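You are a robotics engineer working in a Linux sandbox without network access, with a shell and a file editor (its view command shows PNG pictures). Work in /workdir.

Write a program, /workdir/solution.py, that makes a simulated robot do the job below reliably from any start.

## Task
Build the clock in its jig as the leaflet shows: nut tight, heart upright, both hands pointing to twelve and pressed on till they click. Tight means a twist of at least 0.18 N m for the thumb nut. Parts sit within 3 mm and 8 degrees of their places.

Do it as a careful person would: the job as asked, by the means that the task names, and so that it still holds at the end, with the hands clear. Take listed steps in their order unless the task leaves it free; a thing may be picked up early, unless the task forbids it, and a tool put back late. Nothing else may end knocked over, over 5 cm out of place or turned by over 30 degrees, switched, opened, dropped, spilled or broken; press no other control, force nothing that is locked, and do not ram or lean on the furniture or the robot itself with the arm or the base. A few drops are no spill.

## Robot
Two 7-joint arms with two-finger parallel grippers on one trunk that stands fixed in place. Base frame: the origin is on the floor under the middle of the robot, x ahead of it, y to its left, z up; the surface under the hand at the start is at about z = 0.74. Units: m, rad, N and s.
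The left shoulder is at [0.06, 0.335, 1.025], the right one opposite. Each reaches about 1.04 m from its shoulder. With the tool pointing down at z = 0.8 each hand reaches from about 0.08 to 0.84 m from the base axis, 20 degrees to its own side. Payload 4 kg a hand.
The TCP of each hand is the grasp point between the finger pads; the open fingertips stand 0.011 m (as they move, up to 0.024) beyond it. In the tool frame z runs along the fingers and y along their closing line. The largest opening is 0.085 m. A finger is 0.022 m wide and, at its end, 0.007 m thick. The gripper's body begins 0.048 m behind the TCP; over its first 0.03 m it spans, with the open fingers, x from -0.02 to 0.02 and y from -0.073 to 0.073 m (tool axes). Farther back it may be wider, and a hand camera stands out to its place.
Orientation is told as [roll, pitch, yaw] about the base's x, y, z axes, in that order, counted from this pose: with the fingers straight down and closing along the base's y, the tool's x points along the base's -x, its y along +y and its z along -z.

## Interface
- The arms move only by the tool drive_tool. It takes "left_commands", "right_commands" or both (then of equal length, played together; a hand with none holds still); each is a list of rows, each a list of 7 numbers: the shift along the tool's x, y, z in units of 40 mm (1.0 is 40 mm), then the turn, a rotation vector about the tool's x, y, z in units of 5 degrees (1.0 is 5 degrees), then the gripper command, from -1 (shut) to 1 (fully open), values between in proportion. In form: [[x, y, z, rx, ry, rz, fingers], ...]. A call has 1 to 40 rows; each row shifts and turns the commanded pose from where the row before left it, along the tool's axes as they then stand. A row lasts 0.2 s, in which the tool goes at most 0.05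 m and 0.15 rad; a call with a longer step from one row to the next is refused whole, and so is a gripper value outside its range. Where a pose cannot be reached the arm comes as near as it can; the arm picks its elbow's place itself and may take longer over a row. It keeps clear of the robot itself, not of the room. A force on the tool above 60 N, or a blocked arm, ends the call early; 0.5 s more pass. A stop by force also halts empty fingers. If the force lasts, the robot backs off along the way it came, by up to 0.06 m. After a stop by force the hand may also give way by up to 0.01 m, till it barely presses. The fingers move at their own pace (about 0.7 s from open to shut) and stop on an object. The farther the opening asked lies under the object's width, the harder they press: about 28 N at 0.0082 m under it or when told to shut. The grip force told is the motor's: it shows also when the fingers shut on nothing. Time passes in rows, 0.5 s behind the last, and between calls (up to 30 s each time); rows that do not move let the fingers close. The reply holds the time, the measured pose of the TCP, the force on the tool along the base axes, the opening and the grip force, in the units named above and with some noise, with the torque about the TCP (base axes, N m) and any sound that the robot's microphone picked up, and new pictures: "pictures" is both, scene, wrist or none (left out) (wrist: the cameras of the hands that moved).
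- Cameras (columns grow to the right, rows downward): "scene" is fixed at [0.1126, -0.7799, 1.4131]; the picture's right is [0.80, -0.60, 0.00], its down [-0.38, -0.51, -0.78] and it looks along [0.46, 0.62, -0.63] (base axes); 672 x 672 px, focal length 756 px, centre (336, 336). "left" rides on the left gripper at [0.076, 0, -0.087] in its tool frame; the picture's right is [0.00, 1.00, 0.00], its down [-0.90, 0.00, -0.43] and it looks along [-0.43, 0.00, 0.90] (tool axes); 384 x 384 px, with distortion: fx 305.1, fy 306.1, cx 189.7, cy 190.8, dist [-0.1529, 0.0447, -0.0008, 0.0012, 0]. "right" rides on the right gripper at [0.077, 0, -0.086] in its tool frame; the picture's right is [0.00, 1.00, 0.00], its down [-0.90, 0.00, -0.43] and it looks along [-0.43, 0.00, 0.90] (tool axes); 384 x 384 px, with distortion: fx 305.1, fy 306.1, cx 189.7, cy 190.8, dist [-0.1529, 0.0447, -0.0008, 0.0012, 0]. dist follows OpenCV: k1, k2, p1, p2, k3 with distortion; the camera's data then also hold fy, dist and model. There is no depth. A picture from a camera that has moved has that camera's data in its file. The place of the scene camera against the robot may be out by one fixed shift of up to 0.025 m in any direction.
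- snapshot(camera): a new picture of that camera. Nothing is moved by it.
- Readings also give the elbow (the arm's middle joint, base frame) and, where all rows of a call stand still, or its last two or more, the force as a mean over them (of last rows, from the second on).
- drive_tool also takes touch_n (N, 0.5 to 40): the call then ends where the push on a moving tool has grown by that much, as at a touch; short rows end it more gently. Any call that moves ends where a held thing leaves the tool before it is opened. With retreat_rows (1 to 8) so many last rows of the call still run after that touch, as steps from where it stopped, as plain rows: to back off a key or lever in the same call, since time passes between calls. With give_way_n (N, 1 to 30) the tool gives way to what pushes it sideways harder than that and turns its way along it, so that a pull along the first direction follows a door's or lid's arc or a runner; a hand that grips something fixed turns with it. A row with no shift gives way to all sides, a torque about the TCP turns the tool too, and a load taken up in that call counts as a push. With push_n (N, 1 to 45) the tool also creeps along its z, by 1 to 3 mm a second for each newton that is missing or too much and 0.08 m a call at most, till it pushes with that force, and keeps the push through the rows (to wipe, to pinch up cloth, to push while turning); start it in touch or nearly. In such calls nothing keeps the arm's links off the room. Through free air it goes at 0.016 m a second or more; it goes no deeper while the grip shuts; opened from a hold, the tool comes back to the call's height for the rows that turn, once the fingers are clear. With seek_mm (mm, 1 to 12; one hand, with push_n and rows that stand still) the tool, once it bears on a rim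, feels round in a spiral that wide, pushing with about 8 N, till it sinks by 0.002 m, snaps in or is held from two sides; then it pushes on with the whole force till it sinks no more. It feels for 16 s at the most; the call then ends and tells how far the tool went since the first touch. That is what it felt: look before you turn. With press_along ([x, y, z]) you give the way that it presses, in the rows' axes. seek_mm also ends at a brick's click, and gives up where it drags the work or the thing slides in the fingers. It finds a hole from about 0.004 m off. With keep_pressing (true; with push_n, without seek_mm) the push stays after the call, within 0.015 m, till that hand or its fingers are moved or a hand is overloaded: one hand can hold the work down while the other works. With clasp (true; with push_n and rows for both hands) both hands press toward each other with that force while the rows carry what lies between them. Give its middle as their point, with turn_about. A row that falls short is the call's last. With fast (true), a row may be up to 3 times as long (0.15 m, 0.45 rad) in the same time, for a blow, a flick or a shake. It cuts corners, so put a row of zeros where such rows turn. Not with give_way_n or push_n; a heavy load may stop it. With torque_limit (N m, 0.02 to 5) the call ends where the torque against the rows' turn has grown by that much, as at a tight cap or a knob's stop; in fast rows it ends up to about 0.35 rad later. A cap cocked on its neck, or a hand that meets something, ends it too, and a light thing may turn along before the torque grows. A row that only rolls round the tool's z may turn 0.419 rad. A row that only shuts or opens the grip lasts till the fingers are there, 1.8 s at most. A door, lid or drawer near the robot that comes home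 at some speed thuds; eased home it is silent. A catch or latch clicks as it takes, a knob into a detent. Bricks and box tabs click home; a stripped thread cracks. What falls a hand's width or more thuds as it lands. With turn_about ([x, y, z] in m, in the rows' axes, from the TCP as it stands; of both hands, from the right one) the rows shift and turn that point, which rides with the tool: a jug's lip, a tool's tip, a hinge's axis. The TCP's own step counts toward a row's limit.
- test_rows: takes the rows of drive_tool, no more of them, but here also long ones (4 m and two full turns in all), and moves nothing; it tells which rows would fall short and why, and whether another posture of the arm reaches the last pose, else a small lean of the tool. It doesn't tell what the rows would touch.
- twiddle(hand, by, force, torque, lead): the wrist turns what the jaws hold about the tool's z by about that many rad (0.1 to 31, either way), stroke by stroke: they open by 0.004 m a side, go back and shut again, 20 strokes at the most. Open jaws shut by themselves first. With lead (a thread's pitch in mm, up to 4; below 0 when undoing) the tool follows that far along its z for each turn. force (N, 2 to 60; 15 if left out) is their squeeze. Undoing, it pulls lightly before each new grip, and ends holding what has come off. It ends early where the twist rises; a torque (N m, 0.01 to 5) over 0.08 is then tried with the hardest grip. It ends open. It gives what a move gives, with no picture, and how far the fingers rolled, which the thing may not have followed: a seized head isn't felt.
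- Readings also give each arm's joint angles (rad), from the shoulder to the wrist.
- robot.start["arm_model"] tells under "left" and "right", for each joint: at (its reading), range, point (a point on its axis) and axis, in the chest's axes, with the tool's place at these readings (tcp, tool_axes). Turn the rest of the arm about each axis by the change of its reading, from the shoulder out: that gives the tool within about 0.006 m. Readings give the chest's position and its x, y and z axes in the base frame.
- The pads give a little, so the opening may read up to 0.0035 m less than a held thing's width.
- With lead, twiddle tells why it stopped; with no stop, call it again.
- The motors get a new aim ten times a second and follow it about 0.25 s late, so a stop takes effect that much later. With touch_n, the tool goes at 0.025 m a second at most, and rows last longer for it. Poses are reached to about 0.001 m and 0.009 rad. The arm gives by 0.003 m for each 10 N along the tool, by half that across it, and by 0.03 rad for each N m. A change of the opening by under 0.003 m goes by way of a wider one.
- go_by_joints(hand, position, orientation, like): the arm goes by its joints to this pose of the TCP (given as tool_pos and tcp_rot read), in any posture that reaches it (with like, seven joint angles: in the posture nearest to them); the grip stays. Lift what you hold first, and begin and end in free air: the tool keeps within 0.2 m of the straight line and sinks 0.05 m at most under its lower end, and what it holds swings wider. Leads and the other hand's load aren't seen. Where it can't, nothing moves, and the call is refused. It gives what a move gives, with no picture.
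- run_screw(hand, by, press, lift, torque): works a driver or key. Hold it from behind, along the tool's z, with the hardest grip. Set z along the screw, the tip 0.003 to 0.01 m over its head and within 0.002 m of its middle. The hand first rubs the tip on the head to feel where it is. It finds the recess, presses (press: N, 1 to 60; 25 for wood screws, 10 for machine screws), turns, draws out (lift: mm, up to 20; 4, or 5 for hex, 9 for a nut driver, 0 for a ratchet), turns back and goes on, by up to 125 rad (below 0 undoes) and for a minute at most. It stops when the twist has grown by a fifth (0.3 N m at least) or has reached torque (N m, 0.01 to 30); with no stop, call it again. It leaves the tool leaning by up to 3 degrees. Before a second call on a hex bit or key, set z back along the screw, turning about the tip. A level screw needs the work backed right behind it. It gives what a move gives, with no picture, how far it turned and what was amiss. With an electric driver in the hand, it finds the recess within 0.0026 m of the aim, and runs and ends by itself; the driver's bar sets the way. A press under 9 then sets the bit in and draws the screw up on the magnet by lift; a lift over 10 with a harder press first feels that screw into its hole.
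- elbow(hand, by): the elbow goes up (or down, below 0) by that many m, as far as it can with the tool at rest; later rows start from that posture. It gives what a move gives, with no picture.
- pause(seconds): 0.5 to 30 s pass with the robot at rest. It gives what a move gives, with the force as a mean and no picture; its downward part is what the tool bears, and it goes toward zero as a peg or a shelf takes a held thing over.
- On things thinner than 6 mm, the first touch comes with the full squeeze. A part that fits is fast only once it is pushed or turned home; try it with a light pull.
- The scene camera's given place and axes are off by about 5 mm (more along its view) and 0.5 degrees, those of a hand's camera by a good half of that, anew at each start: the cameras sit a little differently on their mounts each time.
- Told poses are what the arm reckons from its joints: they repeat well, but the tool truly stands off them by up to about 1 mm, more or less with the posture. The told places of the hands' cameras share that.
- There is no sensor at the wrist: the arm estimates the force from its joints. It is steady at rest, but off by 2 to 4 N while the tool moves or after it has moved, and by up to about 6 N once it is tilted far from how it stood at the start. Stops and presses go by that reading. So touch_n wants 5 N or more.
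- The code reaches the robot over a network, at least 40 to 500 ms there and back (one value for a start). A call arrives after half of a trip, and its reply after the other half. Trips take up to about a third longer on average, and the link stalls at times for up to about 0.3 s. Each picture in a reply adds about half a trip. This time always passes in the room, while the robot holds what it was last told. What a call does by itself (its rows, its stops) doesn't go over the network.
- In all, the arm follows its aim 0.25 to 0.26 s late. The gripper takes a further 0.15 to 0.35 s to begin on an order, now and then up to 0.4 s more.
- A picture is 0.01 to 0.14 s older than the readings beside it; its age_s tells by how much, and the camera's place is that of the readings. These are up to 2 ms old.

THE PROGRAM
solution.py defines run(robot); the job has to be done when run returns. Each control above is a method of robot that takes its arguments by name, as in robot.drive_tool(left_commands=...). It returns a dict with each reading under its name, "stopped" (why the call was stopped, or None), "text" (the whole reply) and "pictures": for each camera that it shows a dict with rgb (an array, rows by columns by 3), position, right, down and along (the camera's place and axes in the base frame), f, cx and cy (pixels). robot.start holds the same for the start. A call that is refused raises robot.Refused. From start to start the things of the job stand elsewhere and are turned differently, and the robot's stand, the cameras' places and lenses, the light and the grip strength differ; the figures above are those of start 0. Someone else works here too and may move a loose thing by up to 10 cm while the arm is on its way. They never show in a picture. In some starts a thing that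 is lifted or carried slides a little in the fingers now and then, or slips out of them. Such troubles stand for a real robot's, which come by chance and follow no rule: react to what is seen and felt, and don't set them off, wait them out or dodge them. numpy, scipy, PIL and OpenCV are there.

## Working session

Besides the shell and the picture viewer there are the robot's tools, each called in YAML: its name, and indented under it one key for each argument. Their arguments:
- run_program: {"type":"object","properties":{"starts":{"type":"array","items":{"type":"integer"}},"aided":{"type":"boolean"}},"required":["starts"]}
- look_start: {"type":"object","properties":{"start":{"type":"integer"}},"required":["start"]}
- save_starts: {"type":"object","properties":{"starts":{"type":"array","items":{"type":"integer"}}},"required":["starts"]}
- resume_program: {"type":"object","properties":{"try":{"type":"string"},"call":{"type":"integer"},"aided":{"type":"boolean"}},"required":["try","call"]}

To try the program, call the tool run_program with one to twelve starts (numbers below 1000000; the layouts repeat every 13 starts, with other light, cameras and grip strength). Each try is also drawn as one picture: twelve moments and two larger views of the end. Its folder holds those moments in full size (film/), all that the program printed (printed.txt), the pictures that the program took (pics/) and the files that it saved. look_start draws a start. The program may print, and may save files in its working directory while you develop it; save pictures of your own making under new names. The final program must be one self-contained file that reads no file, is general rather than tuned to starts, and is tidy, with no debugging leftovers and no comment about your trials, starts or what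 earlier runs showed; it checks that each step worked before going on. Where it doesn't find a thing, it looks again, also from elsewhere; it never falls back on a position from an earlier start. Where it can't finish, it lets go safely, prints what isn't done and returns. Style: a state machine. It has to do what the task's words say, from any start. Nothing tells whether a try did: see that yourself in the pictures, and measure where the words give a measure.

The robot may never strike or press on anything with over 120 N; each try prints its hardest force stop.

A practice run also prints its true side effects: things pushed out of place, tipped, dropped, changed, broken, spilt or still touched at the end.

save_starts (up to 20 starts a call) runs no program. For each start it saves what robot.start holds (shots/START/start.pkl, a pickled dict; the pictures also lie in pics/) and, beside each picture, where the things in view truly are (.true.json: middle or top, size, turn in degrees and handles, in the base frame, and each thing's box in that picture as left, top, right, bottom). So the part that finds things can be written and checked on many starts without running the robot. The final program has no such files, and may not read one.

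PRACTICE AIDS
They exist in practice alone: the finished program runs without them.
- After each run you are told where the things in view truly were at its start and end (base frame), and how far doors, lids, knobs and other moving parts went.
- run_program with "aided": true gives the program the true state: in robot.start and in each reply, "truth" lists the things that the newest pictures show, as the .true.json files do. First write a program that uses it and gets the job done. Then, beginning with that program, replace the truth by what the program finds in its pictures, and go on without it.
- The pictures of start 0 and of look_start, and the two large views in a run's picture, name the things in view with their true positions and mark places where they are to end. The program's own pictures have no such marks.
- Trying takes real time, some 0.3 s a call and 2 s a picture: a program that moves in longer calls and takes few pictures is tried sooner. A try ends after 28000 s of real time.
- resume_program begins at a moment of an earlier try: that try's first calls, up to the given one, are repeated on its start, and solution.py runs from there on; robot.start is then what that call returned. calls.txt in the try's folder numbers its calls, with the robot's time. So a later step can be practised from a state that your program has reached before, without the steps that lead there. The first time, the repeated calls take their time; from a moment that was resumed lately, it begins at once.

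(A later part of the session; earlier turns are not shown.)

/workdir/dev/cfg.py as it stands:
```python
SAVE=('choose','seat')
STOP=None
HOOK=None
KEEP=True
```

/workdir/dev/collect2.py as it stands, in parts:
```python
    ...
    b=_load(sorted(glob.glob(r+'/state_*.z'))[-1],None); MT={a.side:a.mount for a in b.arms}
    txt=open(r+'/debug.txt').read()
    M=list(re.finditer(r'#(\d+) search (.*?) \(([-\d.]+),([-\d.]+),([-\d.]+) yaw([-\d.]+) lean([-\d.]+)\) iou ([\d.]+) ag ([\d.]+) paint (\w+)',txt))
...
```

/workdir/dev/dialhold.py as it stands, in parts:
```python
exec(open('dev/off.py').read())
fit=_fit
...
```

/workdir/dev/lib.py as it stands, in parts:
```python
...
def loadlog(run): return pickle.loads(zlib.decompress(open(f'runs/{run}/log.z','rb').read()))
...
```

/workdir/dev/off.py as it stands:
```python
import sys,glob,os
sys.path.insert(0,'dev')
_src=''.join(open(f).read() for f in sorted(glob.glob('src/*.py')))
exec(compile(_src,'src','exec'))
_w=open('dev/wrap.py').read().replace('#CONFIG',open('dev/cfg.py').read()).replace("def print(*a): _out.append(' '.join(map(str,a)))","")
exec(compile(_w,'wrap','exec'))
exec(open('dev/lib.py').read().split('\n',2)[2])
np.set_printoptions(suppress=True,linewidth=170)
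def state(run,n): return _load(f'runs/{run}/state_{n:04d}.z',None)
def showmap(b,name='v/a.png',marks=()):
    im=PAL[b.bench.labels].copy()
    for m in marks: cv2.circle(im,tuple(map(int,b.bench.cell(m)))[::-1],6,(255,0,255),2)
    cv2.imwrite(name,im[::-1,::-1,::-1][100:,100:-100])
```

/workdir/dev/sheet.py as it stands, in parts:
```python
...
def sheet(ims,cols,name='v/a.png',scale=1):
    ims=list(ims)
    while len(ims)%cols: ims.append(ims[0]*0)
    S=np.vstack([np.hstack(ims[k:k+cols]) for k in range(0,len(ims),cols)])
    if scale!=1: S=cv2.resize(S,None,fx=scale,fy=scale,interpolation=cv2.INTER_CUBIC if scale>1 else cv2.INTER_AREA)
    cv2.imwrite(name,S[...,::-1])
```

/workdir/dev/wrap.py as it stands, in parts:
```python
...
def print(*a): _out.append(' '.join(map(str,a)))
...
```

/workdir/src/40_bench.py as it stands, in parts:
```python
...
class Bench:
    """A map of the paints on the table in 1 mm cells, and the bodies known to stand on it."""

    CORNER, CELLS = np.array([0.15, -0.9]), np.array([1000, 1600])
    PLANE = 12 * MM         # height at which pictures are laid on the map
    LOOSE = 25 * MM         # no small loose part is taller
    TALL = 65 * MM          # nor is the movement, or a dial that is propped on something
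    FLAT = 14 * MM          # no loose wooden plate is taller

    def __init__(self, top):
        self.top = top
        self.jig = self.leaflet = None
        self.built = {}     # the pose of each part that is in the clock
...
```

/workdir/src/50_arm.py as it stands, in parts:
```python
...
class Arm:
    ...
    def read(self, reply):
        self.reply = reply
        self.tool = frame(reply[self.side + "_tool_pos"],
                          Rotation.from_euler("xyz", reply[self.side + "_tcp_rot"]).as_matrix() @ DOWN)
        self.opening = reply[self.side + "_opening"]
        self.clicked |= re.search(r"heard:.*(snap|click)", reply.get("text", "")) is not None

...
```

run_program:
  starts: [58,59,60,61,62,63,64,65,66,67,68,69]

```text
start 58: the program ran to its end; ended at 1042 s after 289 calls; force stops 0; side effects: none; picture: runs/023_start58/film.png
truly, at the start (base frame, m): clock movement middle [0.583, -0.095, 0.771], turned -95.0 degrees; clock dial middle [0.491, -0.523, 0.749], turned -61.0 degrees; round peg middle [0.777, 0.074, 0.752], turned 90.0 degrees; heart peg middle [0.746, -0.232, 0.751], turned -166.0 degrees; round peg middle [0.427, -0.236, 0.752], turned 174.0 degrees; round peg middle [0.712, -0.356, 0.752], turned 7.0 degrees; square peg middle [0.667, 0.218, 0.751], turned 150.0 degrees; round peg middle [0.775, -0.026, 0.752], turned 88.0 degrees; round peg middle [0.75, -0.083, 0.752], turned -142.0 degrees; square peg middle [0.754, -0.308, 0.751], turned -96.0 degrees; round peg middle [0.736, -0.188, 0.752], turned -100.0 degrees; square peg middle [0.62, -0.161, 0.751], turned -149.0 degrees; round peg middle [0.755, 0.017, 0.752], turned -22.0 degrees; round peg middle [0.706, -0.3, 0.752], turned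 -77.0 degrees; thumb nut middle [0.882, -0.014, 0.744], turned 158.0 degrees; hour hand middle [0.736, -0.134, 0.745], turned -61.0 degrees
truly, at the end (base frame, m): clock movement middle [0.622, -0.28, 0.781], turned -90.0 degrees; clock dial middle [0.614, -0.281, 0.775], turned -91.0 degrees; round peg middle [0.545, -0.24, 0.779], turned 58.0 degrees; round peg middle [0.655, -0.212, 0.779], turned 35.0 degrees; square peg middle [0.535, -0.28, 0.778], turned 90.0 degrees; round peg middle [0.545, -0.32, 0.779], turned 11.0 degrees; square peg middle [0.613, -0.361, 0.778], turned -91.0 degrees; round peg middle [0.684, -0.241, 0.779], turned -102.0 degrees; square peg middle [0.615, -0.201, 0.778], turned -90.0 degrees; round peg middle [0.574, -0.349, 0.779], turned -86.0 degrees; round peg middle [0.575, -0.211, 0.779], turned -48.0 degrees; thumb nut middle [0.614, -0.28, 0.789], turned 124.0 degrees; hour hand middle [0.633, -0.28, 0.8], turned -89.0 degrees
The clock is built.
calls 289 cpu 52 built 17

start 59: the program ran to its end; ended at 1192 s after 333 calls; force stops 0; side effects: none; picture: runs/023_start59/film.png
truly, at the start (base frame, m): clock movement middle [0.555, -0.001, 0.771], turned -86.0 degrees; clock dial middle [0.415, -0.404, 0.749], turned 156.0 degrees; round peg middle [0.858, 0.125, 0.752], turned 68.0 degrees; heart peg middle [0.444, 0.072, 0.751], turned -63.0 degrees; round peg middle [0.736, -0.118, 0.752], turned -73.0 degrees; round peg middle [0.34, 0.019, 0.752], turned 147.0 degrees; square peg middle [0.649, -0.085, 0.749], turned -92.0 degrees; round peg middle [0.491, -0.175, 0.752], turned 40.0 degrees; round peg middle [0.736, 0.152, 0.752], turned -23.0 degrees; square peg middle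 [0.754, 0.199, 0.751], turned -153.0 degrees; round peg middle [0.581, 0.255, 0.752], turned -180.0 degrees; square peg middle [0.628, 0.022, 0.751], turned -13.0 degrees; round peg middle [0.748, -0.04, 0.752], turned 36.0 degrees; round peg middle [0.451, 0.23, 0.752], turned -44.0 degrees; thumb nut middle [0.614, -0.335, 0.744], turned 30.0 degrees; hour hand middle [0.503, -0.097, 0.745], turned 148.0 degrees
truly, at the end (base frame, m): clock movement middle [0.622, -0.18, 0.781], turned -91.0 degrees; clock dial middle [0.614, -0.18, 0.775], turned -91.0 degrees; round peg middle [0.546, -0.139, 0.779], turned 66.0 degrees; heart peg middle [0.695, -0.181, 0.778], turned -91.0 degrees; round peg middle [0.653, -0.25, 0.779], turned -88.0 degrees; round peg middle [0.655, -0.111, 0.779], turned 130.0 degrees; square peg middle [0.535, -0.179, 0.778], turned -91.0 degrees; round peg middle [0.545, -0.219, 0.779], turned 40.0 degrees; round peg middle [0.683, -0.221, 0.779], turned -7.0 degrees; square peg middle [0.613, -0.26, 0.778], turned -91.0 degrees; round peg middle [0.684, -0.141, 0.779], turned 118.0 degrees; square peg middle [0.616, -0.1, 0.778], turned -92.0 degrees; round peg middle [0.573, -0.249, 0.779], turned 19.0 degrees; round peg middle [0.575, -0.11, 0.779], turned -74.0 degrees; thumb nut middle [0.614, -0.18, 0.789], turned 32.0 degrees; hour hand middle [0.633, -0.18, 0.8], turned -91.0 degrees
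the heart peg at 12 is not seen to be in its place
The clock is built.
calls 333 cpu 62 built 17

start 60: the program ran to its end; ended at 1242 s after 349 calls; force stops 0; side effects: none; picture: runs/023_start60/film.png
truly, at the start (base frame, m): clock movement middle [0.497, -0.081, 0.771], turned -175.0 degrees; clock dial middle [0.675, -0.525, 0.749], turned 79.0 degrees; round peg middle [0.408, -0.07, 0.752], turned 133.0 degrees; heart peg middle [0.409, 0.036, 0.751], turned 46.0 degrees; round peg middle [0.634, 0.233, 0.752], turned -33.0 degrees; round peg middle [0.64, -0.109, 0.752], turned 114.0 degrees; square peg middle [0.822, 0.004, 0.751], turned 64.0 degrees; round peg middle [0.537, -0.149, 0.752], turned -176.0 degrees; round peg middle [0.582, -0.089, 0.752], turned -95.0 degrees; square peg middle [0.643, -0.151, 0.751], turned -158.0 degrees; round peg middle [0.526, 0.224, 0.752], turned 128.0 degrees; square peg middle [0.504, 0.126, 0.751], turned 47.0 degrees; round peg middle [0.716, -0.098, 0.752], turned 58.0 degrees; round peg middle [0.624, -0.086, 0.75], turned 147.0 degrees; thumb nut middle [0.698, -0.168, 0.744], turned 23.0 degrees; hour hand middle [0.773, -0.351, 0.745], turned -166.0 degrees
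truly, at the end (base frame, m): clock dial middle [0.614, -0.28, 0.775], turned -90.0 degrees; round peg middle [0.545, -0.24, 0.779], turned 116.0 degrees; round peg middle [0.654, -0.35, 0.779], turned 5.0 degrees; round peg middle [0.545, -0.32, 0.779], turned 167.0 degrees; square peg middle [0.614, -0.36, 0.778], turned -90.0 degrees; square peg middle [0.534, -0.28, 0.778], turned 0.0 degrees; round peg middle [0.574, -0.349, 0.779], turned 42.0 degrees; round peg middle [0.575, -0.21, 0.779], turned 93.0 degrees; thumb nut middle [0.614, -0.28, 0.789], turned -23.0 degrees; hour hand middle [0.633, -0.28, 0.8], turned -90.0 degrees; minute hand middle [0.644, -0.28, 0.812], turned -91.0 degrees
ALIGN square peg at 9: it slipped out of the fingers
GRASP yellow peg at 2: the fingers closed to 0 mm on it
The clock is built.
calls 349 cpu 58 built 17

start 61: the program ran to its end; ended at 1308 s after 358 calls; force stops 0; side effects: none; picture: runs/023_start61/film.png
truly, at the start (base frame, m): clock movement middle [0.631, 0.107, 0.771], turned 90.0 degrees; clock dial middle [0.581, -0.38, 0.749], turned -9.0 degrees; round peg middle [0.448, 0.214, 0.752], turned -175.0 degrees; heart peg middle [0.763, 0.16, 0.751], turned -104.0 degrees; round peg middle [0.452, 0.127, 0.752], turned 69.0 degrees; round peg middle [0.719, -0.095, 0.752], turned 167.0 degrees; square peg middle [0.405, 0.288, 0.751], turned -154.0 degrees; round peg middle [0.505, -0.085, 0.752], turned 71.0 degrees; round peg middle [0.74, 0.106, 0.752], turned 97.0 degrees; square peg middle [0.765, -0.021, 0.751], turned 5.0 degrees; round peg middle [0.498, 0.008, 0.752], turned 75.0 degrees; square peg middle [0.553, 0.414, 0.751], turned 137.0 degrees; round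 peg middle [0.596, 0.44, 0.752], turned 26.0 degrees; round peg middle [0.809, 0.201, 0.752], turned -56.0 degrees; thumb nut middle [0.511, 0.29, 0.744], turned -175.0 degrees; hour hand middle [0.747, 0.241, 0.745], turned -33.0 degrees
truly, at the end (base frame, m): clock movement middle [0.622, -0.08, 0.781], turned -90.0 degrees; clock dial middle [0.614, -0.081, 0.775], turned -90.0 degrees; round peg middle [0.545, -0.04, 0.779], turned 154.0 degrees; heart peg middle [0.694, -0.081, 0.778], turned -90.0 degrees; round peg middle [0.654, -0.15, 0.779], turned 41.0 degrees; round peg middle [0.654, -0.012, 0.779], turned 165.0 degrees; square peg middle [0.534, -0.081, 0.778], turned 180.0 degrees; round peg middle [0.545, -0.12, 0.779], turned 70.0 degrees; round peg middle [0.683, -0.121, 0.779], turned 85.0 degrees; square peg middle [0.614, -0.001, 0.778], turned -1.0 degrees; round peg middle [0.683, -0.041, 0.779], turned 60.0 degrees; square peg middle [0.613, -0.161, 0.778], turned 90.0 degrees; round peg middle [0.574, -0.15, 0.779], turned 139.0 degrees; round peg middle [0.575, -0.011, 0.779], turned -71.0 degrees; thumb nut middle [0.614, -0.08, 0.789], turned 125.0 degrees; hour hand middle [0.633, -0.08, 0.8], turned -90.0 degrees
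the green peg at 4 is no longer where it was
The clock is built.
calls 358 cpu 64 built 17

start 62: the program ran to its end; ended at 1315 s after 323 calls; force stops 0; side effects: none; picture: runs/023_start62/film.png
truly, at the start (base frame, m): clock movement middle [0.538, -0.049, 0.771], turned 71.0 degrees; clock dial middle [0.569, -0.53, 0.749], turned -95.0 degrees; round peg middle [0.772, 0.173, 0.752], turned 177.0 degrees; heart peg middle [0.439, 0.149, 0.751], turned 32.0 degrees; round peg middle [0.493, -0.126, 0.752], turned 98.0 degrees; round peg middle [0.662, -0.019, 0.752], turned 175.0 degrees; square peg middle [0.726, 0.111, 0.751], turned 48.0 degrees; round peg middle [0.727, -0.039, 0.752], turned -63.0 degrees; round peg middle [0.447, -0.05, 0.752], turned 5.0 degrees; square peg middle [0.666, 0.029, 0.749], turned -168.0 degrees; round peg middle [0.753, 0.249, 0.752], turned 44.0 degrees; square peg middle [0.811, 0.221, 0.751], turned -40.0 degrees; round peg middle [0.481, 0.102, 0.752], turned 117.0 degrees; round peg middle [0.732, 0.158, 0.752], turned 7.0 degrees; thumb nut middle [0.567, 0.281, 0.744], turned 5.0 degrees; hour hand middle [0.874, 0.105, 0.745], turned -57.0 degrees
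truly, at the end (base frame, m): clock dial middle [0.614, -0.18, 0.775], turned -90.0 degrees; square peg middle [0.534, -0.18, 0.778], turned 90.0 degrees; round peg middle [0.545, -0.22, 0.779], turned -78.0 degrees; hour hand middle [0.633, -0.18, 0.8], turned -91.0 degrees
The clock is built.
calls 323 cpu 60 built 17

start 63: the program ran to its end; ended at 1173 s after 329 calls; force stops 0; side effects: none; picture: runs/023_start63/film.png
truly, at the start (base frame, m): clock movement middle [0.666, 0.22, 0.771], turned 7.0 degrees; clock dial middle [0.514, -0.549, 0.749], turned 69.0 degrees; round peg middle [0.813, -0.043, 0.752], turned 10.0 degrees; heart peg middle [0.865, 0.058, 0.751], turned -78.0 degrees; round peg middle [0.678, -0.101, 0.752], turned 150.0 degrees; round peg middle [0.702, -0.154, 0.752], turned -137.0 degrees; square peg middle [0.725, -0.064, 0.751], turned -4.0 degrees; round peg middle [0.653, -0.163, 0.752], turned -1.0 degrees; round peg middle [0.667, 0.168, 0.752], turned -58.0 degrees; square peg middle [0.767, -0.161, 0.751], turned 160.0 degrees; round peg middle [0.757, 0.101, 0.752], turned -22.0 degrees; square peg middle [0.355, 0.055, 0.751], turned -71.0 degrees; round peg middle [0.765, 0.12, 0.75], turned -175.0 degrees; round peg middle [0.444, 0.156, 0.752], turned -67.0 degrees; thumb nut middle [0.611, -0.118, 0.744], turned -152.0 degrees; hour hand middle [0.771, -0.216, 0.745], turned 134.0 degrees
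truly, at the end (base frame, m): clock movement middle [0.622, -0.28, 0.781], turned -90.0 degrees; clock dial middle [0.614, -0.28, 0.775], turned -90.0 degrees; round peg middle [0.544, -0.24, 0.779], turned 42.0 degrees; heart peg middle [0.693, -0.281, 0.778], turned -90.0 degrees; round peg middle [0.653, -0.35, 0.779], turned 134.0 degrees; round peg middle [0.654, -0.211, 0.779], turned -140.0 degrees; square peg middle [0.613, -0.36, 0.778], turned 0.0 degrees; round peg middle [0.544, -0.32, 0.779], turned -46.0 degrees; round peg middle [0.683, -0.321, 0.779], turned -4.0 degrees; square peg middle [0.614, -0.2, 0.778], turned -180.0 degrees; round peg middle [0.683, -0.241, 0.779], turned -54.0 degrees; square peg middle [0.534, -0.28, 0.778], turned -90.0 degrees; round peg middle [0.573, -0.35, 0.779], turned -167.0 degrees; round peg middle [0.574, -0.211, 0.779], turned -99.0 degrees; thumb nut middle [0.614, -0.28, 0.789], turned -166.0 degrees; hour hand middle [0.633, -0.28, 0.8], turned -91.0 degrees
The clock is built.
calls 329 cpu 60 built 17

start 64: the program ran to its end; ended at 1106 s after 314 calls; force stops 0; side effects: none; picture: runs/023_start64/film.png
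truly, at the start (base frame, m): clock movement middle [0.583, -0.022, 0.771], turned -95.0 degrees; clock dial middle [0.647, -0.411, 0.749], turned -171.0 degrees; round peg middle [0.397, -0.154, 0.752], turned 18.0 degrees; heart peg middle [0.736, 0.088, 0.751], turned -145.0 degrees; round peg middle [0.477, -0.085, 0.752], turned 103.0 degrees; round peg middle [0.579, 0.285, 0.752], turned -72.0 degrees; square peg middle [0.53, 0.316, 0.751], turned 96.0 degrees; round peg middle [0.742, 0.174, 0.752], turned -65.0 degrees; round peg middle [0.431, -0.232, 0.752], turned 136.0 degrees; square peg middle [0.792, 0.079, 0.751], turned 46.0 degrees; round peg middle [0.464, 0.011, 0.752], turned -46.0 degrees; square peg middle [0.689, -0.077, 0.751], turned 43.0 degrees; round peg middle [0.87, 0.07, 0.752], turned 23.0 degrees; round peg middle [0.725, -0.146, 0.752], turned -159.0 degrees; thumb nut middle [0.745, -0.051, 0.744], turned 59.0 degrees; hour hand middle [0.665, -0.016, 0.745], turned -54.0 degrees
truly, at the end (base frame, m): clock movement middle [0.622, -0.18, 0.781], turned -90.0 degrees; clock dial middle [0.614, -0.18, 0.775], turned -89.0 degrees; round peg middle [0.545, -0.141, 0.779], turned 18.0 degrees; heart peg middle [0.694, -0.179, 0.778], turned -89.0 degrees; round peg middle [0.655, -0.248, 0.779], turned 89.0 degrees; round peg middle [0.654, -0.11, 0.779], turned -98.0 degrees; square peg middle [0.614, -0.1, 0.778], turned 90.0 degrees; round peg middle [0.546, -0.221, 0.779], turned -106.0 degrees; round peg middle [0.684, -0.219, 0.779], turned 136.0 degrees; square peg middle [0.534, -0.181, 0.778], turned 91.0 degrees; round peg middle [0.683, -0.139, 0.779], turned -74.0 degrees; square peg middle [0.615, -0.259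, 0.778], turned 1.0 degrees; round peg middle [0.575, -0.249, 0.779], turned -8.0 degrees; round peg middle [0.574, -0.111, 0.779], turned -144.0 degrees; thumb nut middle [0.614, -0.18, 0.789], turned 28.0 degrees; hour hand middle [0.633, -0.18, 0.8], turned -89.0 degrees
the teal peg at 5 is no longer where it was
The clock is built.
calls 314 cpu 52 built 17

start 65: the program ran to its end; ended at 1104 s after 304 calls; force stops 0; side effects: none; picture: runs/023_start65/film.png
truly, at the start (base frame, m): clock movement middle [0.561, -0.002, 0.771], turned 103.0 degrees; clock dial middle [0.469, -0.441, 0.749], turned -49.0 degrees; round peg middle [0.562, -0.085, 0.752], turned -36.0 degrees; heart peg middle [0.72, -0.066, 0.751], turned 53.0 degrees; round peg middle [0.434, -0.01, 0.752], turned 89.0 degrees; round peg middle [0.764, -0.164, 0.752], turned 92.0 degrees; square peg middle [0.452, -0.089, 0.751], turned 17.0 degrees; round peg middle [0.426, -0.154, 0.752], turned -28.0 degrees; round peg middle [0.48, -0.232, 0.752], turned 155.0 degrees; square peg middle [0.729, 0.058, 0.751], turned 152.0 degrees; round peg middle [0.84, 0.157, 0.752], turned 34.0 degrees; square peg middle [0.475, -0.16, 0.751], turned 112.0 degrees; round peg middle [0.463, 0.131, 0.752], turned -82.0 degrees; round peg middle [0.471, 0.217, 0.752], turned 50.0 degrees; thumb nut middle [0.771, -0.066, 0.744], turned -46.0 degrees; hour hand middle [0.862, 0.073, 0.745], turned -119.0 degrees
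truly, at the end (base frame, m): clock dial middle [0.614, -0.18, 0.775], turned -90.0 degrees; round peg middle [0.545, -0.14, 0.779], turned -40.0 degrees; heart peg middle [0.694, -0.18, 0.778], turned -90.0 degrees; round peg middle [0.654, -0.249, 0.779], turned 34.0 degrees; round peg middle [0.683, -0.22, 0.779], turned 153.0 degrees; square peg middle [0.614, -0.26, 0.778], turned 90.0 degrees; hour hand middle [0.633, -0.18, 0.8], turned -91.0 degrees
The clock is built.
calls 304 cpu 54 built 17

start 66: the program ran to its end; ended at 981 s after 268 calls; force stops 0; side effects: none; picture: runs/023_start66/film.png
truly, at the start (base frame, m): clock movement middle [0.396, 0.039, 0.771], turned -162.0 degrees; clock dial middle [0.581, -0.523, 0.749], turned -126.0 degrees; round peg middle [0.438, -0.117, 0.752], turned 81.0 degrees; heart peg middle [0.425, 0.17, 0.751], turned -103.0 degrees; round peg middle [0.485, 0.036, 0.752], turned -142.0 degrees; round peg middle [0.795, 0.297, 0.752], turned -87.0 degrees; square peg middle [0.413, -0.045, 0.751], turned 161.0 degrees; round peg middle [0.677, 0.003, 0.752], turned -74.0 degrees; round peg middle [0.555, 0.314, 0.752], turned -133.0 degrees; square peg middle [0.532, -0.007, 0.751], turned 30.0 degrees; round peg middle [0.744, -0.03, 0.752], turned 47.0 degrees; square peg middle [0.622, -0.044, 0.751], turned 46.0 degrees; round peg middle [0.802, 0.096, 0.752], turned 103.0 degrees; round peg middle [0.485, 0.106, 0.752], turned -70.0 degrees; thumb nut middle [0.751, -0.278, 0.744], turned 159.0 degrees; hour hand middle [0.69, -0.069, 0.745], turned 91.0 degrees
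truly, at the end (base frame, m): clock movement middle [0.622, -0.18, 0.781], turned -90.0 degrees; clock dial middle [0.614, -0.18, 0.775], turned -90.0 degrees; round peg middle [0.545, -0.14, 0.779], turned 80.0 degrees; heart peg middle [0.694, -0.18, 0.778], turned -89.0 degrees; round peg middle [0.655, -0.249, 0.779], turned -174.0 degrees; round peg middle [0.655, -0.111, 0.779], turned -131.0 degrees; square peg middle [0.614, -0.26, 0.778], turned 89.0 degrees; round peg middle [0.545, -0.22, 0.779], turned -87.0 degrees; round peg middle [0.684, -0.22, 0.779], turned -178.0 degrees; square peg middle [0.615, -0.1, 0.778], turned 0.0 degrees; round peg middle [0.684, -0.14, 0.779], turned 33.0 degrees; square peg middle [0.535, -0.18, 0.778], turned 0.0 degrees; round peg middle [0.574, -0.249, 0.779], turned 45.0 degrees; round peg middle [0.575, -0.11, 0.779], turned -99.0 degrees; thumb nut middle [0.614, -0.18, 0.789], turned 130.0 degrees; hour hand middle [0.633, -0.18, 0.8], turned -90.0 degrees
The clock is built.
calls 268 cpu 48 built 17

start 67: the program ran to its end; ended at 1365 s after 377 calls; force stops 0; side effects: none; picture: runs/023_start67/film.png
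truly, at the start (base frame, m): clock movement middle [0.499, 0.103, 0.771], turned 154.0 degrees; clock dial middle [0.611, -0.375, 0.749], turned 23.0 degrees; round peg middle [0.527, 0.368, 0.752], turned -151.0 degrees; heart peg middle [0.568, 0.205, 0.751], turned -106.0 degrees; round peg middle [0.671, 0.473, 0.752], turned 172.0 degrees; round peg middle [0.701, 0.135, 0.752], turned 88.0 degrees; square peg middle [0.756, 0.101, 0.751], turned 109.0 degrees; round peg middle [0.843, 0.271, 0.752], turned 77.0 degrees; round peg middle [0.617, 0.125, 0.752], turned 49.0 degrees; square peg middle [0.802, 0.092, 0.751], turned 21.0 degrees; round peg middle [0.779, 0.443, 0.752], turned -114.0 degrees; square peg middle [0.925, 0.378, 0.751], turned -58.0 degrees; round peg middle [0.699, 0.079, 0.752], turned -170.0 degrees; round peg middle [0.516, 0.186, 0.752], turned -115.0 degrees; thumb nut middle [0.672, -0.196, 0.744], turned 168.0 degrees; hour hand middle [0.738, -0.187, 0.745], turned 70.0 degrees
truly, at the end (base frame, m): clock dial middle [0.664, -0.031, 0.775], turned -91.0 degrees; round peg middle [0.596, 0.011, 0.779], turned 61.0 degrees; round peg middle [0.703, -0.1, 0.779], turned 147.0 degrees; square peg middle [0.663, -0.111, 0.778], turned 179.0 degrees; round peg middle [0.594, -0.069, 0.779], turned 54.0 degrees; square peg middle [0.585, -0.03, 0.778], turned 89.0 degrees; square peg middle [0.666, 0.049, 0.778], turned -2.0 degrees; round peg middle [0.623, -0.099, 0.779], turned 155.0 degrees; round peg middle [0.625, 0.039, 0.779], turned -132.0 degrees; thumb nut middle [0.664, -0.03, 0.789], turned 163.0 degrees; hour hand middle [0.684, -0.031, 0.8], turned -91.0 degrees; minute hand middle [0.694, -0.031, 0.812],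 turned -91.0 degrees
ALIGN square peg at 9: it slipped out of the fingers
ALIGN blue peg at 7: it slipped out of the fingers
The clock is built.
calls 377 cpu 62 built 17

start 68: the program ran to its end; ended at 1032 s after 295 calls; force stops 0; side effects: none; picture: runs/023_start68/film.png
truly, at the start (base frame, m): clock movement middle [0.409, -0.159, 0.771], turned 119.0 degrees; clock dial middle [0.477, -0.54, 0.749], turned -154.0 degrees; round peg middle [0.43, 0.113, 0.752], turned 22.0 degrees; heart peg middle [0.732, 0.193, 0.751], turned -48.0 degrees; round peg middle [0.487, -0.377, 0.752], turned -180.0 degrees; round peg middle [0.577, -0.101, 0.752], turned 61.0 degrees; square peg middle [0.502, -0.248, 0.751], turned 135.0 degrees; round peg middle [0.687, -0.12, 0.752], turned -159.0 degrees; round peg middle [0.735, 0.121, 0.752], turned 13.0 degrees; square peg middle [0.643, -0.103, 0.751], turned 39.0 degrees; round peg middle [0.777, -0.044, 0.752], turned 36.0 degrees; square peg middle [0.788, 0.12, 0.751], turned 37.0 degrees; round peg middle [0.62, 0.24, 0.752], turned 127.0 degrees; round peg middle [0.75, -0.203, 0.752], turned -18.0 degrees; thumb nut middle [0.524, -0.131, 0.744], turned -84.0 degrees; hour hand middle [0.753, -0.32, 0.745], turned 133.0 degrees
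truly, at the end (base frame, m): clock movement middle [0.622, -0.28, 0.781], turned -90.0 degrees; clock dial middle [0.614, -0.28, 0.775], turned -90.0 degrees; round peg middle [0.545, -0.24, 0.779], turned -6.0 degrees; square peg middle [0.535, -0.28, 0.778], turned 180.0 degrees; round peg middle [0.545, -0.32, 0.779], turned -174.0 degrees; square peg middle [0.614, -0.36, 0.778], turned 0.0 degrees; square peg middle [0.615, -0.2, 0.778], turned 90.0 degrees; round peg middle [0.575, -0.35, 0.779], turned 113.0 degrees; round peg middle [0.575, -0.211, 0.779], turned -19.0 degrees; hour hand middle [0.634, -0.281, 0.8], turned -92.0 degrees
GRASP minute hand: the fingers meet something on the way to it
The clock is built.
calls 295 cpu 57 built 17

start 69: the program ran to its end; ended at 1045 s after 289 calls; force stops 0; side effects: none; picture: runs/023_start69/film.png
truly, at the start (base frame, m): clock movement middle [0.589, -0.014, 0.771], turned -7.0 degrees; clock dial middle [0.523, -0.399, 0.749], turned -152.0 degrees; round peg middle [0.492, 0.126, 0.752], turned 124.0 degrees; heart peg middle [0.672, -0.084, 0.751], turned -39.0 degrees; round peg middle [0.44, 0.251, 0.752], turned 129.0 degrees; round peg middle [0.724, -0.105, 0.752], turned -167.0 degrees; square peg middle [0.813, 0.187, 0.751], turned 93.0 degrees; round peg middle [0.758, -0.02, 0.752], turned -149.0 degrees; round peg middle [0.462, -0.078, 0.752], turned 129.0 degrees; square peg middle [0.805, 0.115, 0.751], turned -119.0 degrees; round peg middle [0.515, 0.199, 0.752], turned 118.0 degrees; square peg middle [0.398, 0.198, 0.751], turned -46.0 degrees; round peg middle [0.598, 0.308, 0.752], turned 17.0 degrees; round peg middle [0.737, 0.097, 0.752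], turned 170.0 degrees; thumb nut middle [0.76, 0.249, 0.744], turned 75.0 degrees; hour hand middle [0.753, -0.232, 0.745], turned 113.0 degrees
truly, at the end (base frame, m): clock movement middle [0.622, -0.18, 0.781], turned -91.0 degrees; clock dial middle [0.614, -0.18, 0.775], turned -91.0 degrees; round peg middle [0.545, -0.14, 0.779], turned 108.0 degrees; heart peg middle [0.694, -0.181, 0.778], turned -90.0 degrees; round peg middle [0.654, -0.25, 0.779], turned 84.0 degrees; round peg middle [0.655, -0.111, 0.779], turned -168.0 degrees; square peg middle [0.534, -0.18, 0.778], turned 0.0 degrees; round peg middle [0.683, -0.221, 0.779], turned 114.0 degrees; square peg middle [0.614, -0.26, 0.778], turned 179.0 degrees; round peg middle [0.684, -0.141, 0.779], turned 87.0 degrees; square peg middle [0.615, -0.1, 0.778], turned -91.0 degrees; round peg middle [0.574, -0.249, 0.779], turned 30.0 degrees; round peg middle [0.575, -0.111, 0.779], turned -176.0 degrees; thumb nut middle [0.614, -0.18, 0.789], turned -1.0 degrees; hour hand middle [0.633, -0.18, 0.8], turned -91.0 degrees; minute hand middle [0.644, -0.18, 0.812], turned -90.0 degrees
the dial is no longer where it was
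The clock is built.
calls 289 cpu 53 built 17
```

```bash
cd /workdir; python3 - <<'E'
exec(open('dev/off.py').read())
import re
ims=[]
for r in sorted(glob.glob('runs/023_*')):
    run=os.path.basename(r); L=[l for l in loadlog(run) if l['tag'].startswith('inspect')]
    im=L[-3]['pictures']['right']['rgb'].copy(); cv2.putText(im,run[-2:],(4,20),0,0.7,(0,0,0),2); ims.append(im)
    t=open(r+'/debug.txt').read()
    tw=[re.sub(r'.*\| ','',l)[-110:] for l in t.split('\n') if ' twiddle ' in l]
    print(run[-2:],'snaps',len(re.findall('heard: snap',t)),'other sounds',set(re.findall(r'heard: (\w+)',t))-{'snap'},'twiddles',len(tw),re.findall(r'fingers rolled: [\d.-]+',t)[-3:],tw[-1][-70:])
sheet(ims,4)
E
```

```text
58 snaps 2 other sounds set() twiddles 4 ['fingers rolled: 15.882', 'fingers rolled: 5.864', 'fingers rolled: 0.035'] stopped: the twist at the wrist rose to the torque asked for
59 snaps 2 other sounds set() twiddles 4 ['fingers rolled: 12.566', 'fingers rolled: 9.652', 'fingers rolled: 0.035'] stopped: the twist at the wrist rose to the torque asked for
60 snaps 2 other sounds set() twiddles 4 ['fingers rolled: 12.566', 'fingers rolled: 9.652', 'fingers rolled: 0.035'] stopped: the twist at the wrist rose to the torque asked for
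61 snaps 2 other sounds set() twiddles 4 ['fingers rolled: 13.439', 'fingers rolled: 8.552', 'fingers rolled: 0.052'] stopped: the twist at the wrist rose to the torque asked for
62 snaps 2 other sounds set() twiddles 5 ['fingers rolled: 6.667', 'fingers rolled: 3.962', 'fingers rolled: 3.403'] stopped: the twist at the wrist rose to the torque asked for
63 snaps 2 other sounds set() twiddles 4 ['fingers rolled: 15.708', 'fingers rolled: 6.877', 'fingers rolled: 0.035'] stopped: the twist at the wrist rose to the torque asked for
64 snaps 1 other sounds set() twiddles 4 ['fingers rolled: 15.708', 'fingers rolled: 7.016', 'fingers rolled: 0.035'] stopped: the twist at the wrist rose to the torque asked for
65 snaps 1 other sounds set() twiddles 4 ['fingers rolled: 15.533', 'fingers rolled: 6.685', 'fingers rolled: 0.035'] stopped: the twist at the wrist rose to the torque asked for
66 snaps 1 other sounds set() twiddles 4 ['fingers rolled: 15.533', 'fingers rolled: 9.006', 'fingers rolled: 0.035'] stopped: the twist at the wrist rose to the torque asked for
67 snaps 2 other sounds set() twiddles 5 ['fingers rolled: 7.645', 'fingers rolled: 4.311', 'fingers rolled: 1.972'] stopped: the twist at the wrist rose to the torque asked for
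68 snaps 2 other sounds set() twiddles 4 ['fingers rolled: 15.708', 'fingers rolled: 6.51', 'fingers rolled: 0.035'] stopped: the twist at the wrist rose to the torque asked for
69 snaps 1 other sounds set() twiddles 4 ['fingers rolled: 15.708', 'fingers rolled: 6.336', 'fingers rolled: 0.035'] stopped: the twist at the wrist rose to the torque asked for
```

View /workdir/v/a.png

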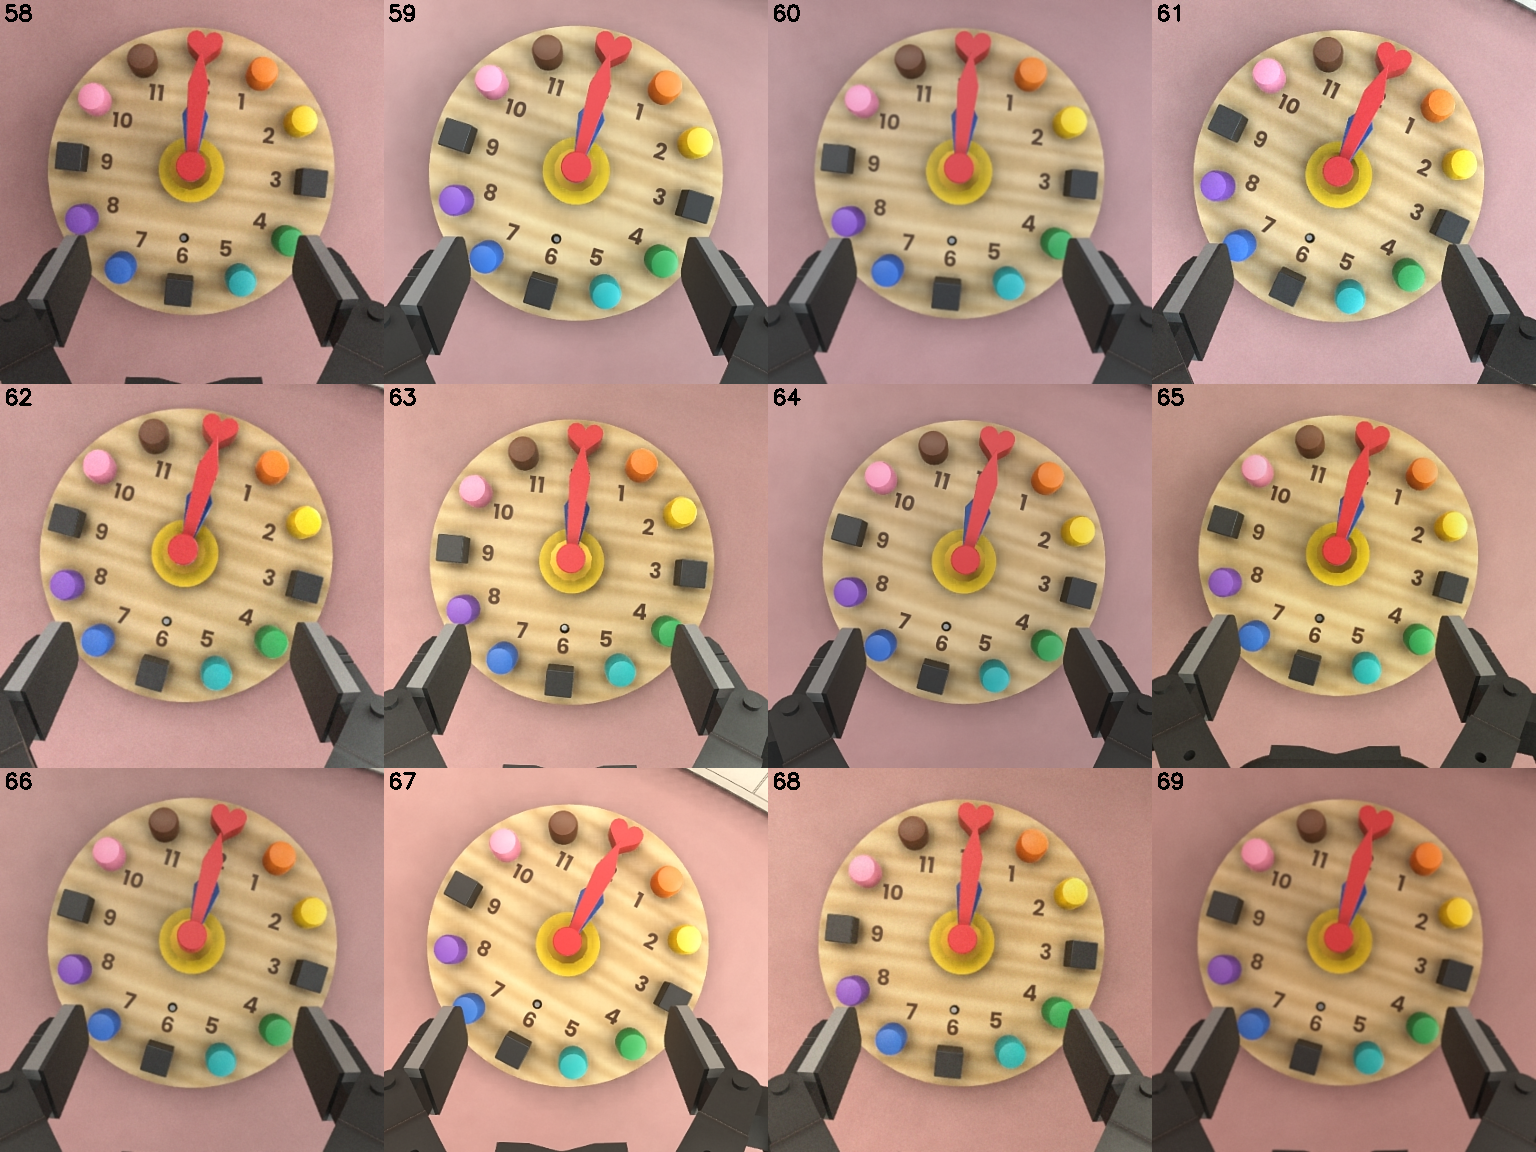

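```bash
cd /workdir && ls && ls runs | tail -15 && cat build.sh && wc -l src/*.py && for s in 64 65 66 69; do echo == $s; grep -n -i "snap\|click" runs/023_start$s/debug.txt runs/023_start$s/calls.txt runs/023_start$s/printed.txt | cut -c1-220; done
```

```text
bak
build.sh
dev
pics
runs
shots
solution.py
src
start0
v
022_start23
022_start36
022_start49
023_start58
023_start59
023_start60
023_start61
023_start62
023_start63
023_start64
023_start65
023_start66
023_start67
023_start68
023_start69
#!/bin/bash
# usage: build.sh final | build.sh [extra config file]
cd /workdir
if [ "$1" = final ]; then cat src/*.py > solution.py; else
python3 - "$@" <<'P'
import sys,glob
s=''.join(open(f).read() for f in sorted(glob.glob('src/*.py')))
cfg=open('dev/cfg.py').read()+''.join(open(a).read() if a.endswith('.py') else a+'\n' for a in sys.argv[1:])
open('solution.py','w').write(s+open('dev/wrap.py').read().replace('#CONFIG',cfg))
P
fi
python3 -c "import ast;ast.parse(open('/workdir/solution.py').read())" && wc -l solution.py
  166 src/10_geometry.py
  144 src/20_kit.py
  163 src/30_vision.py
  272 src/35_fit.py
  180 src/40_bench.py
  279 src/50_arm.py
  196 src/60_plan.py
  538 src/80_build.py
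 1938 total
== 64
runs/023_start64/debug.txt:335:   #293 t1050.9 drive_tool {'push_n': 10, 'seek_mm': 4} [ 609.6 -179.2  820.1] F [0.5, -0.8, -0.8] op 0.0143 the right tool went since the first touch: [-0.0037, -0.0005, -0.0103] | heard: 
== 65
runs/023_start65/debug.txt:336:   #283 t1040.5 drive_tool {'touch_n': 6} [ 614.4 -179.7  821.1] F [-0.3, -0.4, 1.1] op 0.0145 heard: snap | stopped in row 7 (right): TOUCH
== 66
runs/023_start66/debug.txt:325:   #261 t959.0 drive_tool {'push_n': 20} [ 615.6 -179.6  827.6] F [-3.8, -3.7, 17.7] op 0.0155 heard: snap
== 69
runs/023_start69/debug.txt:325:   #268 t989.2 drive_tool {'touch_n': 6} [ 617.8 -179.6  821.6] F [2.7, 1.8, 2.1] op 0.0151 heard: snap | stopped in row 7 (right): TOUCH
```

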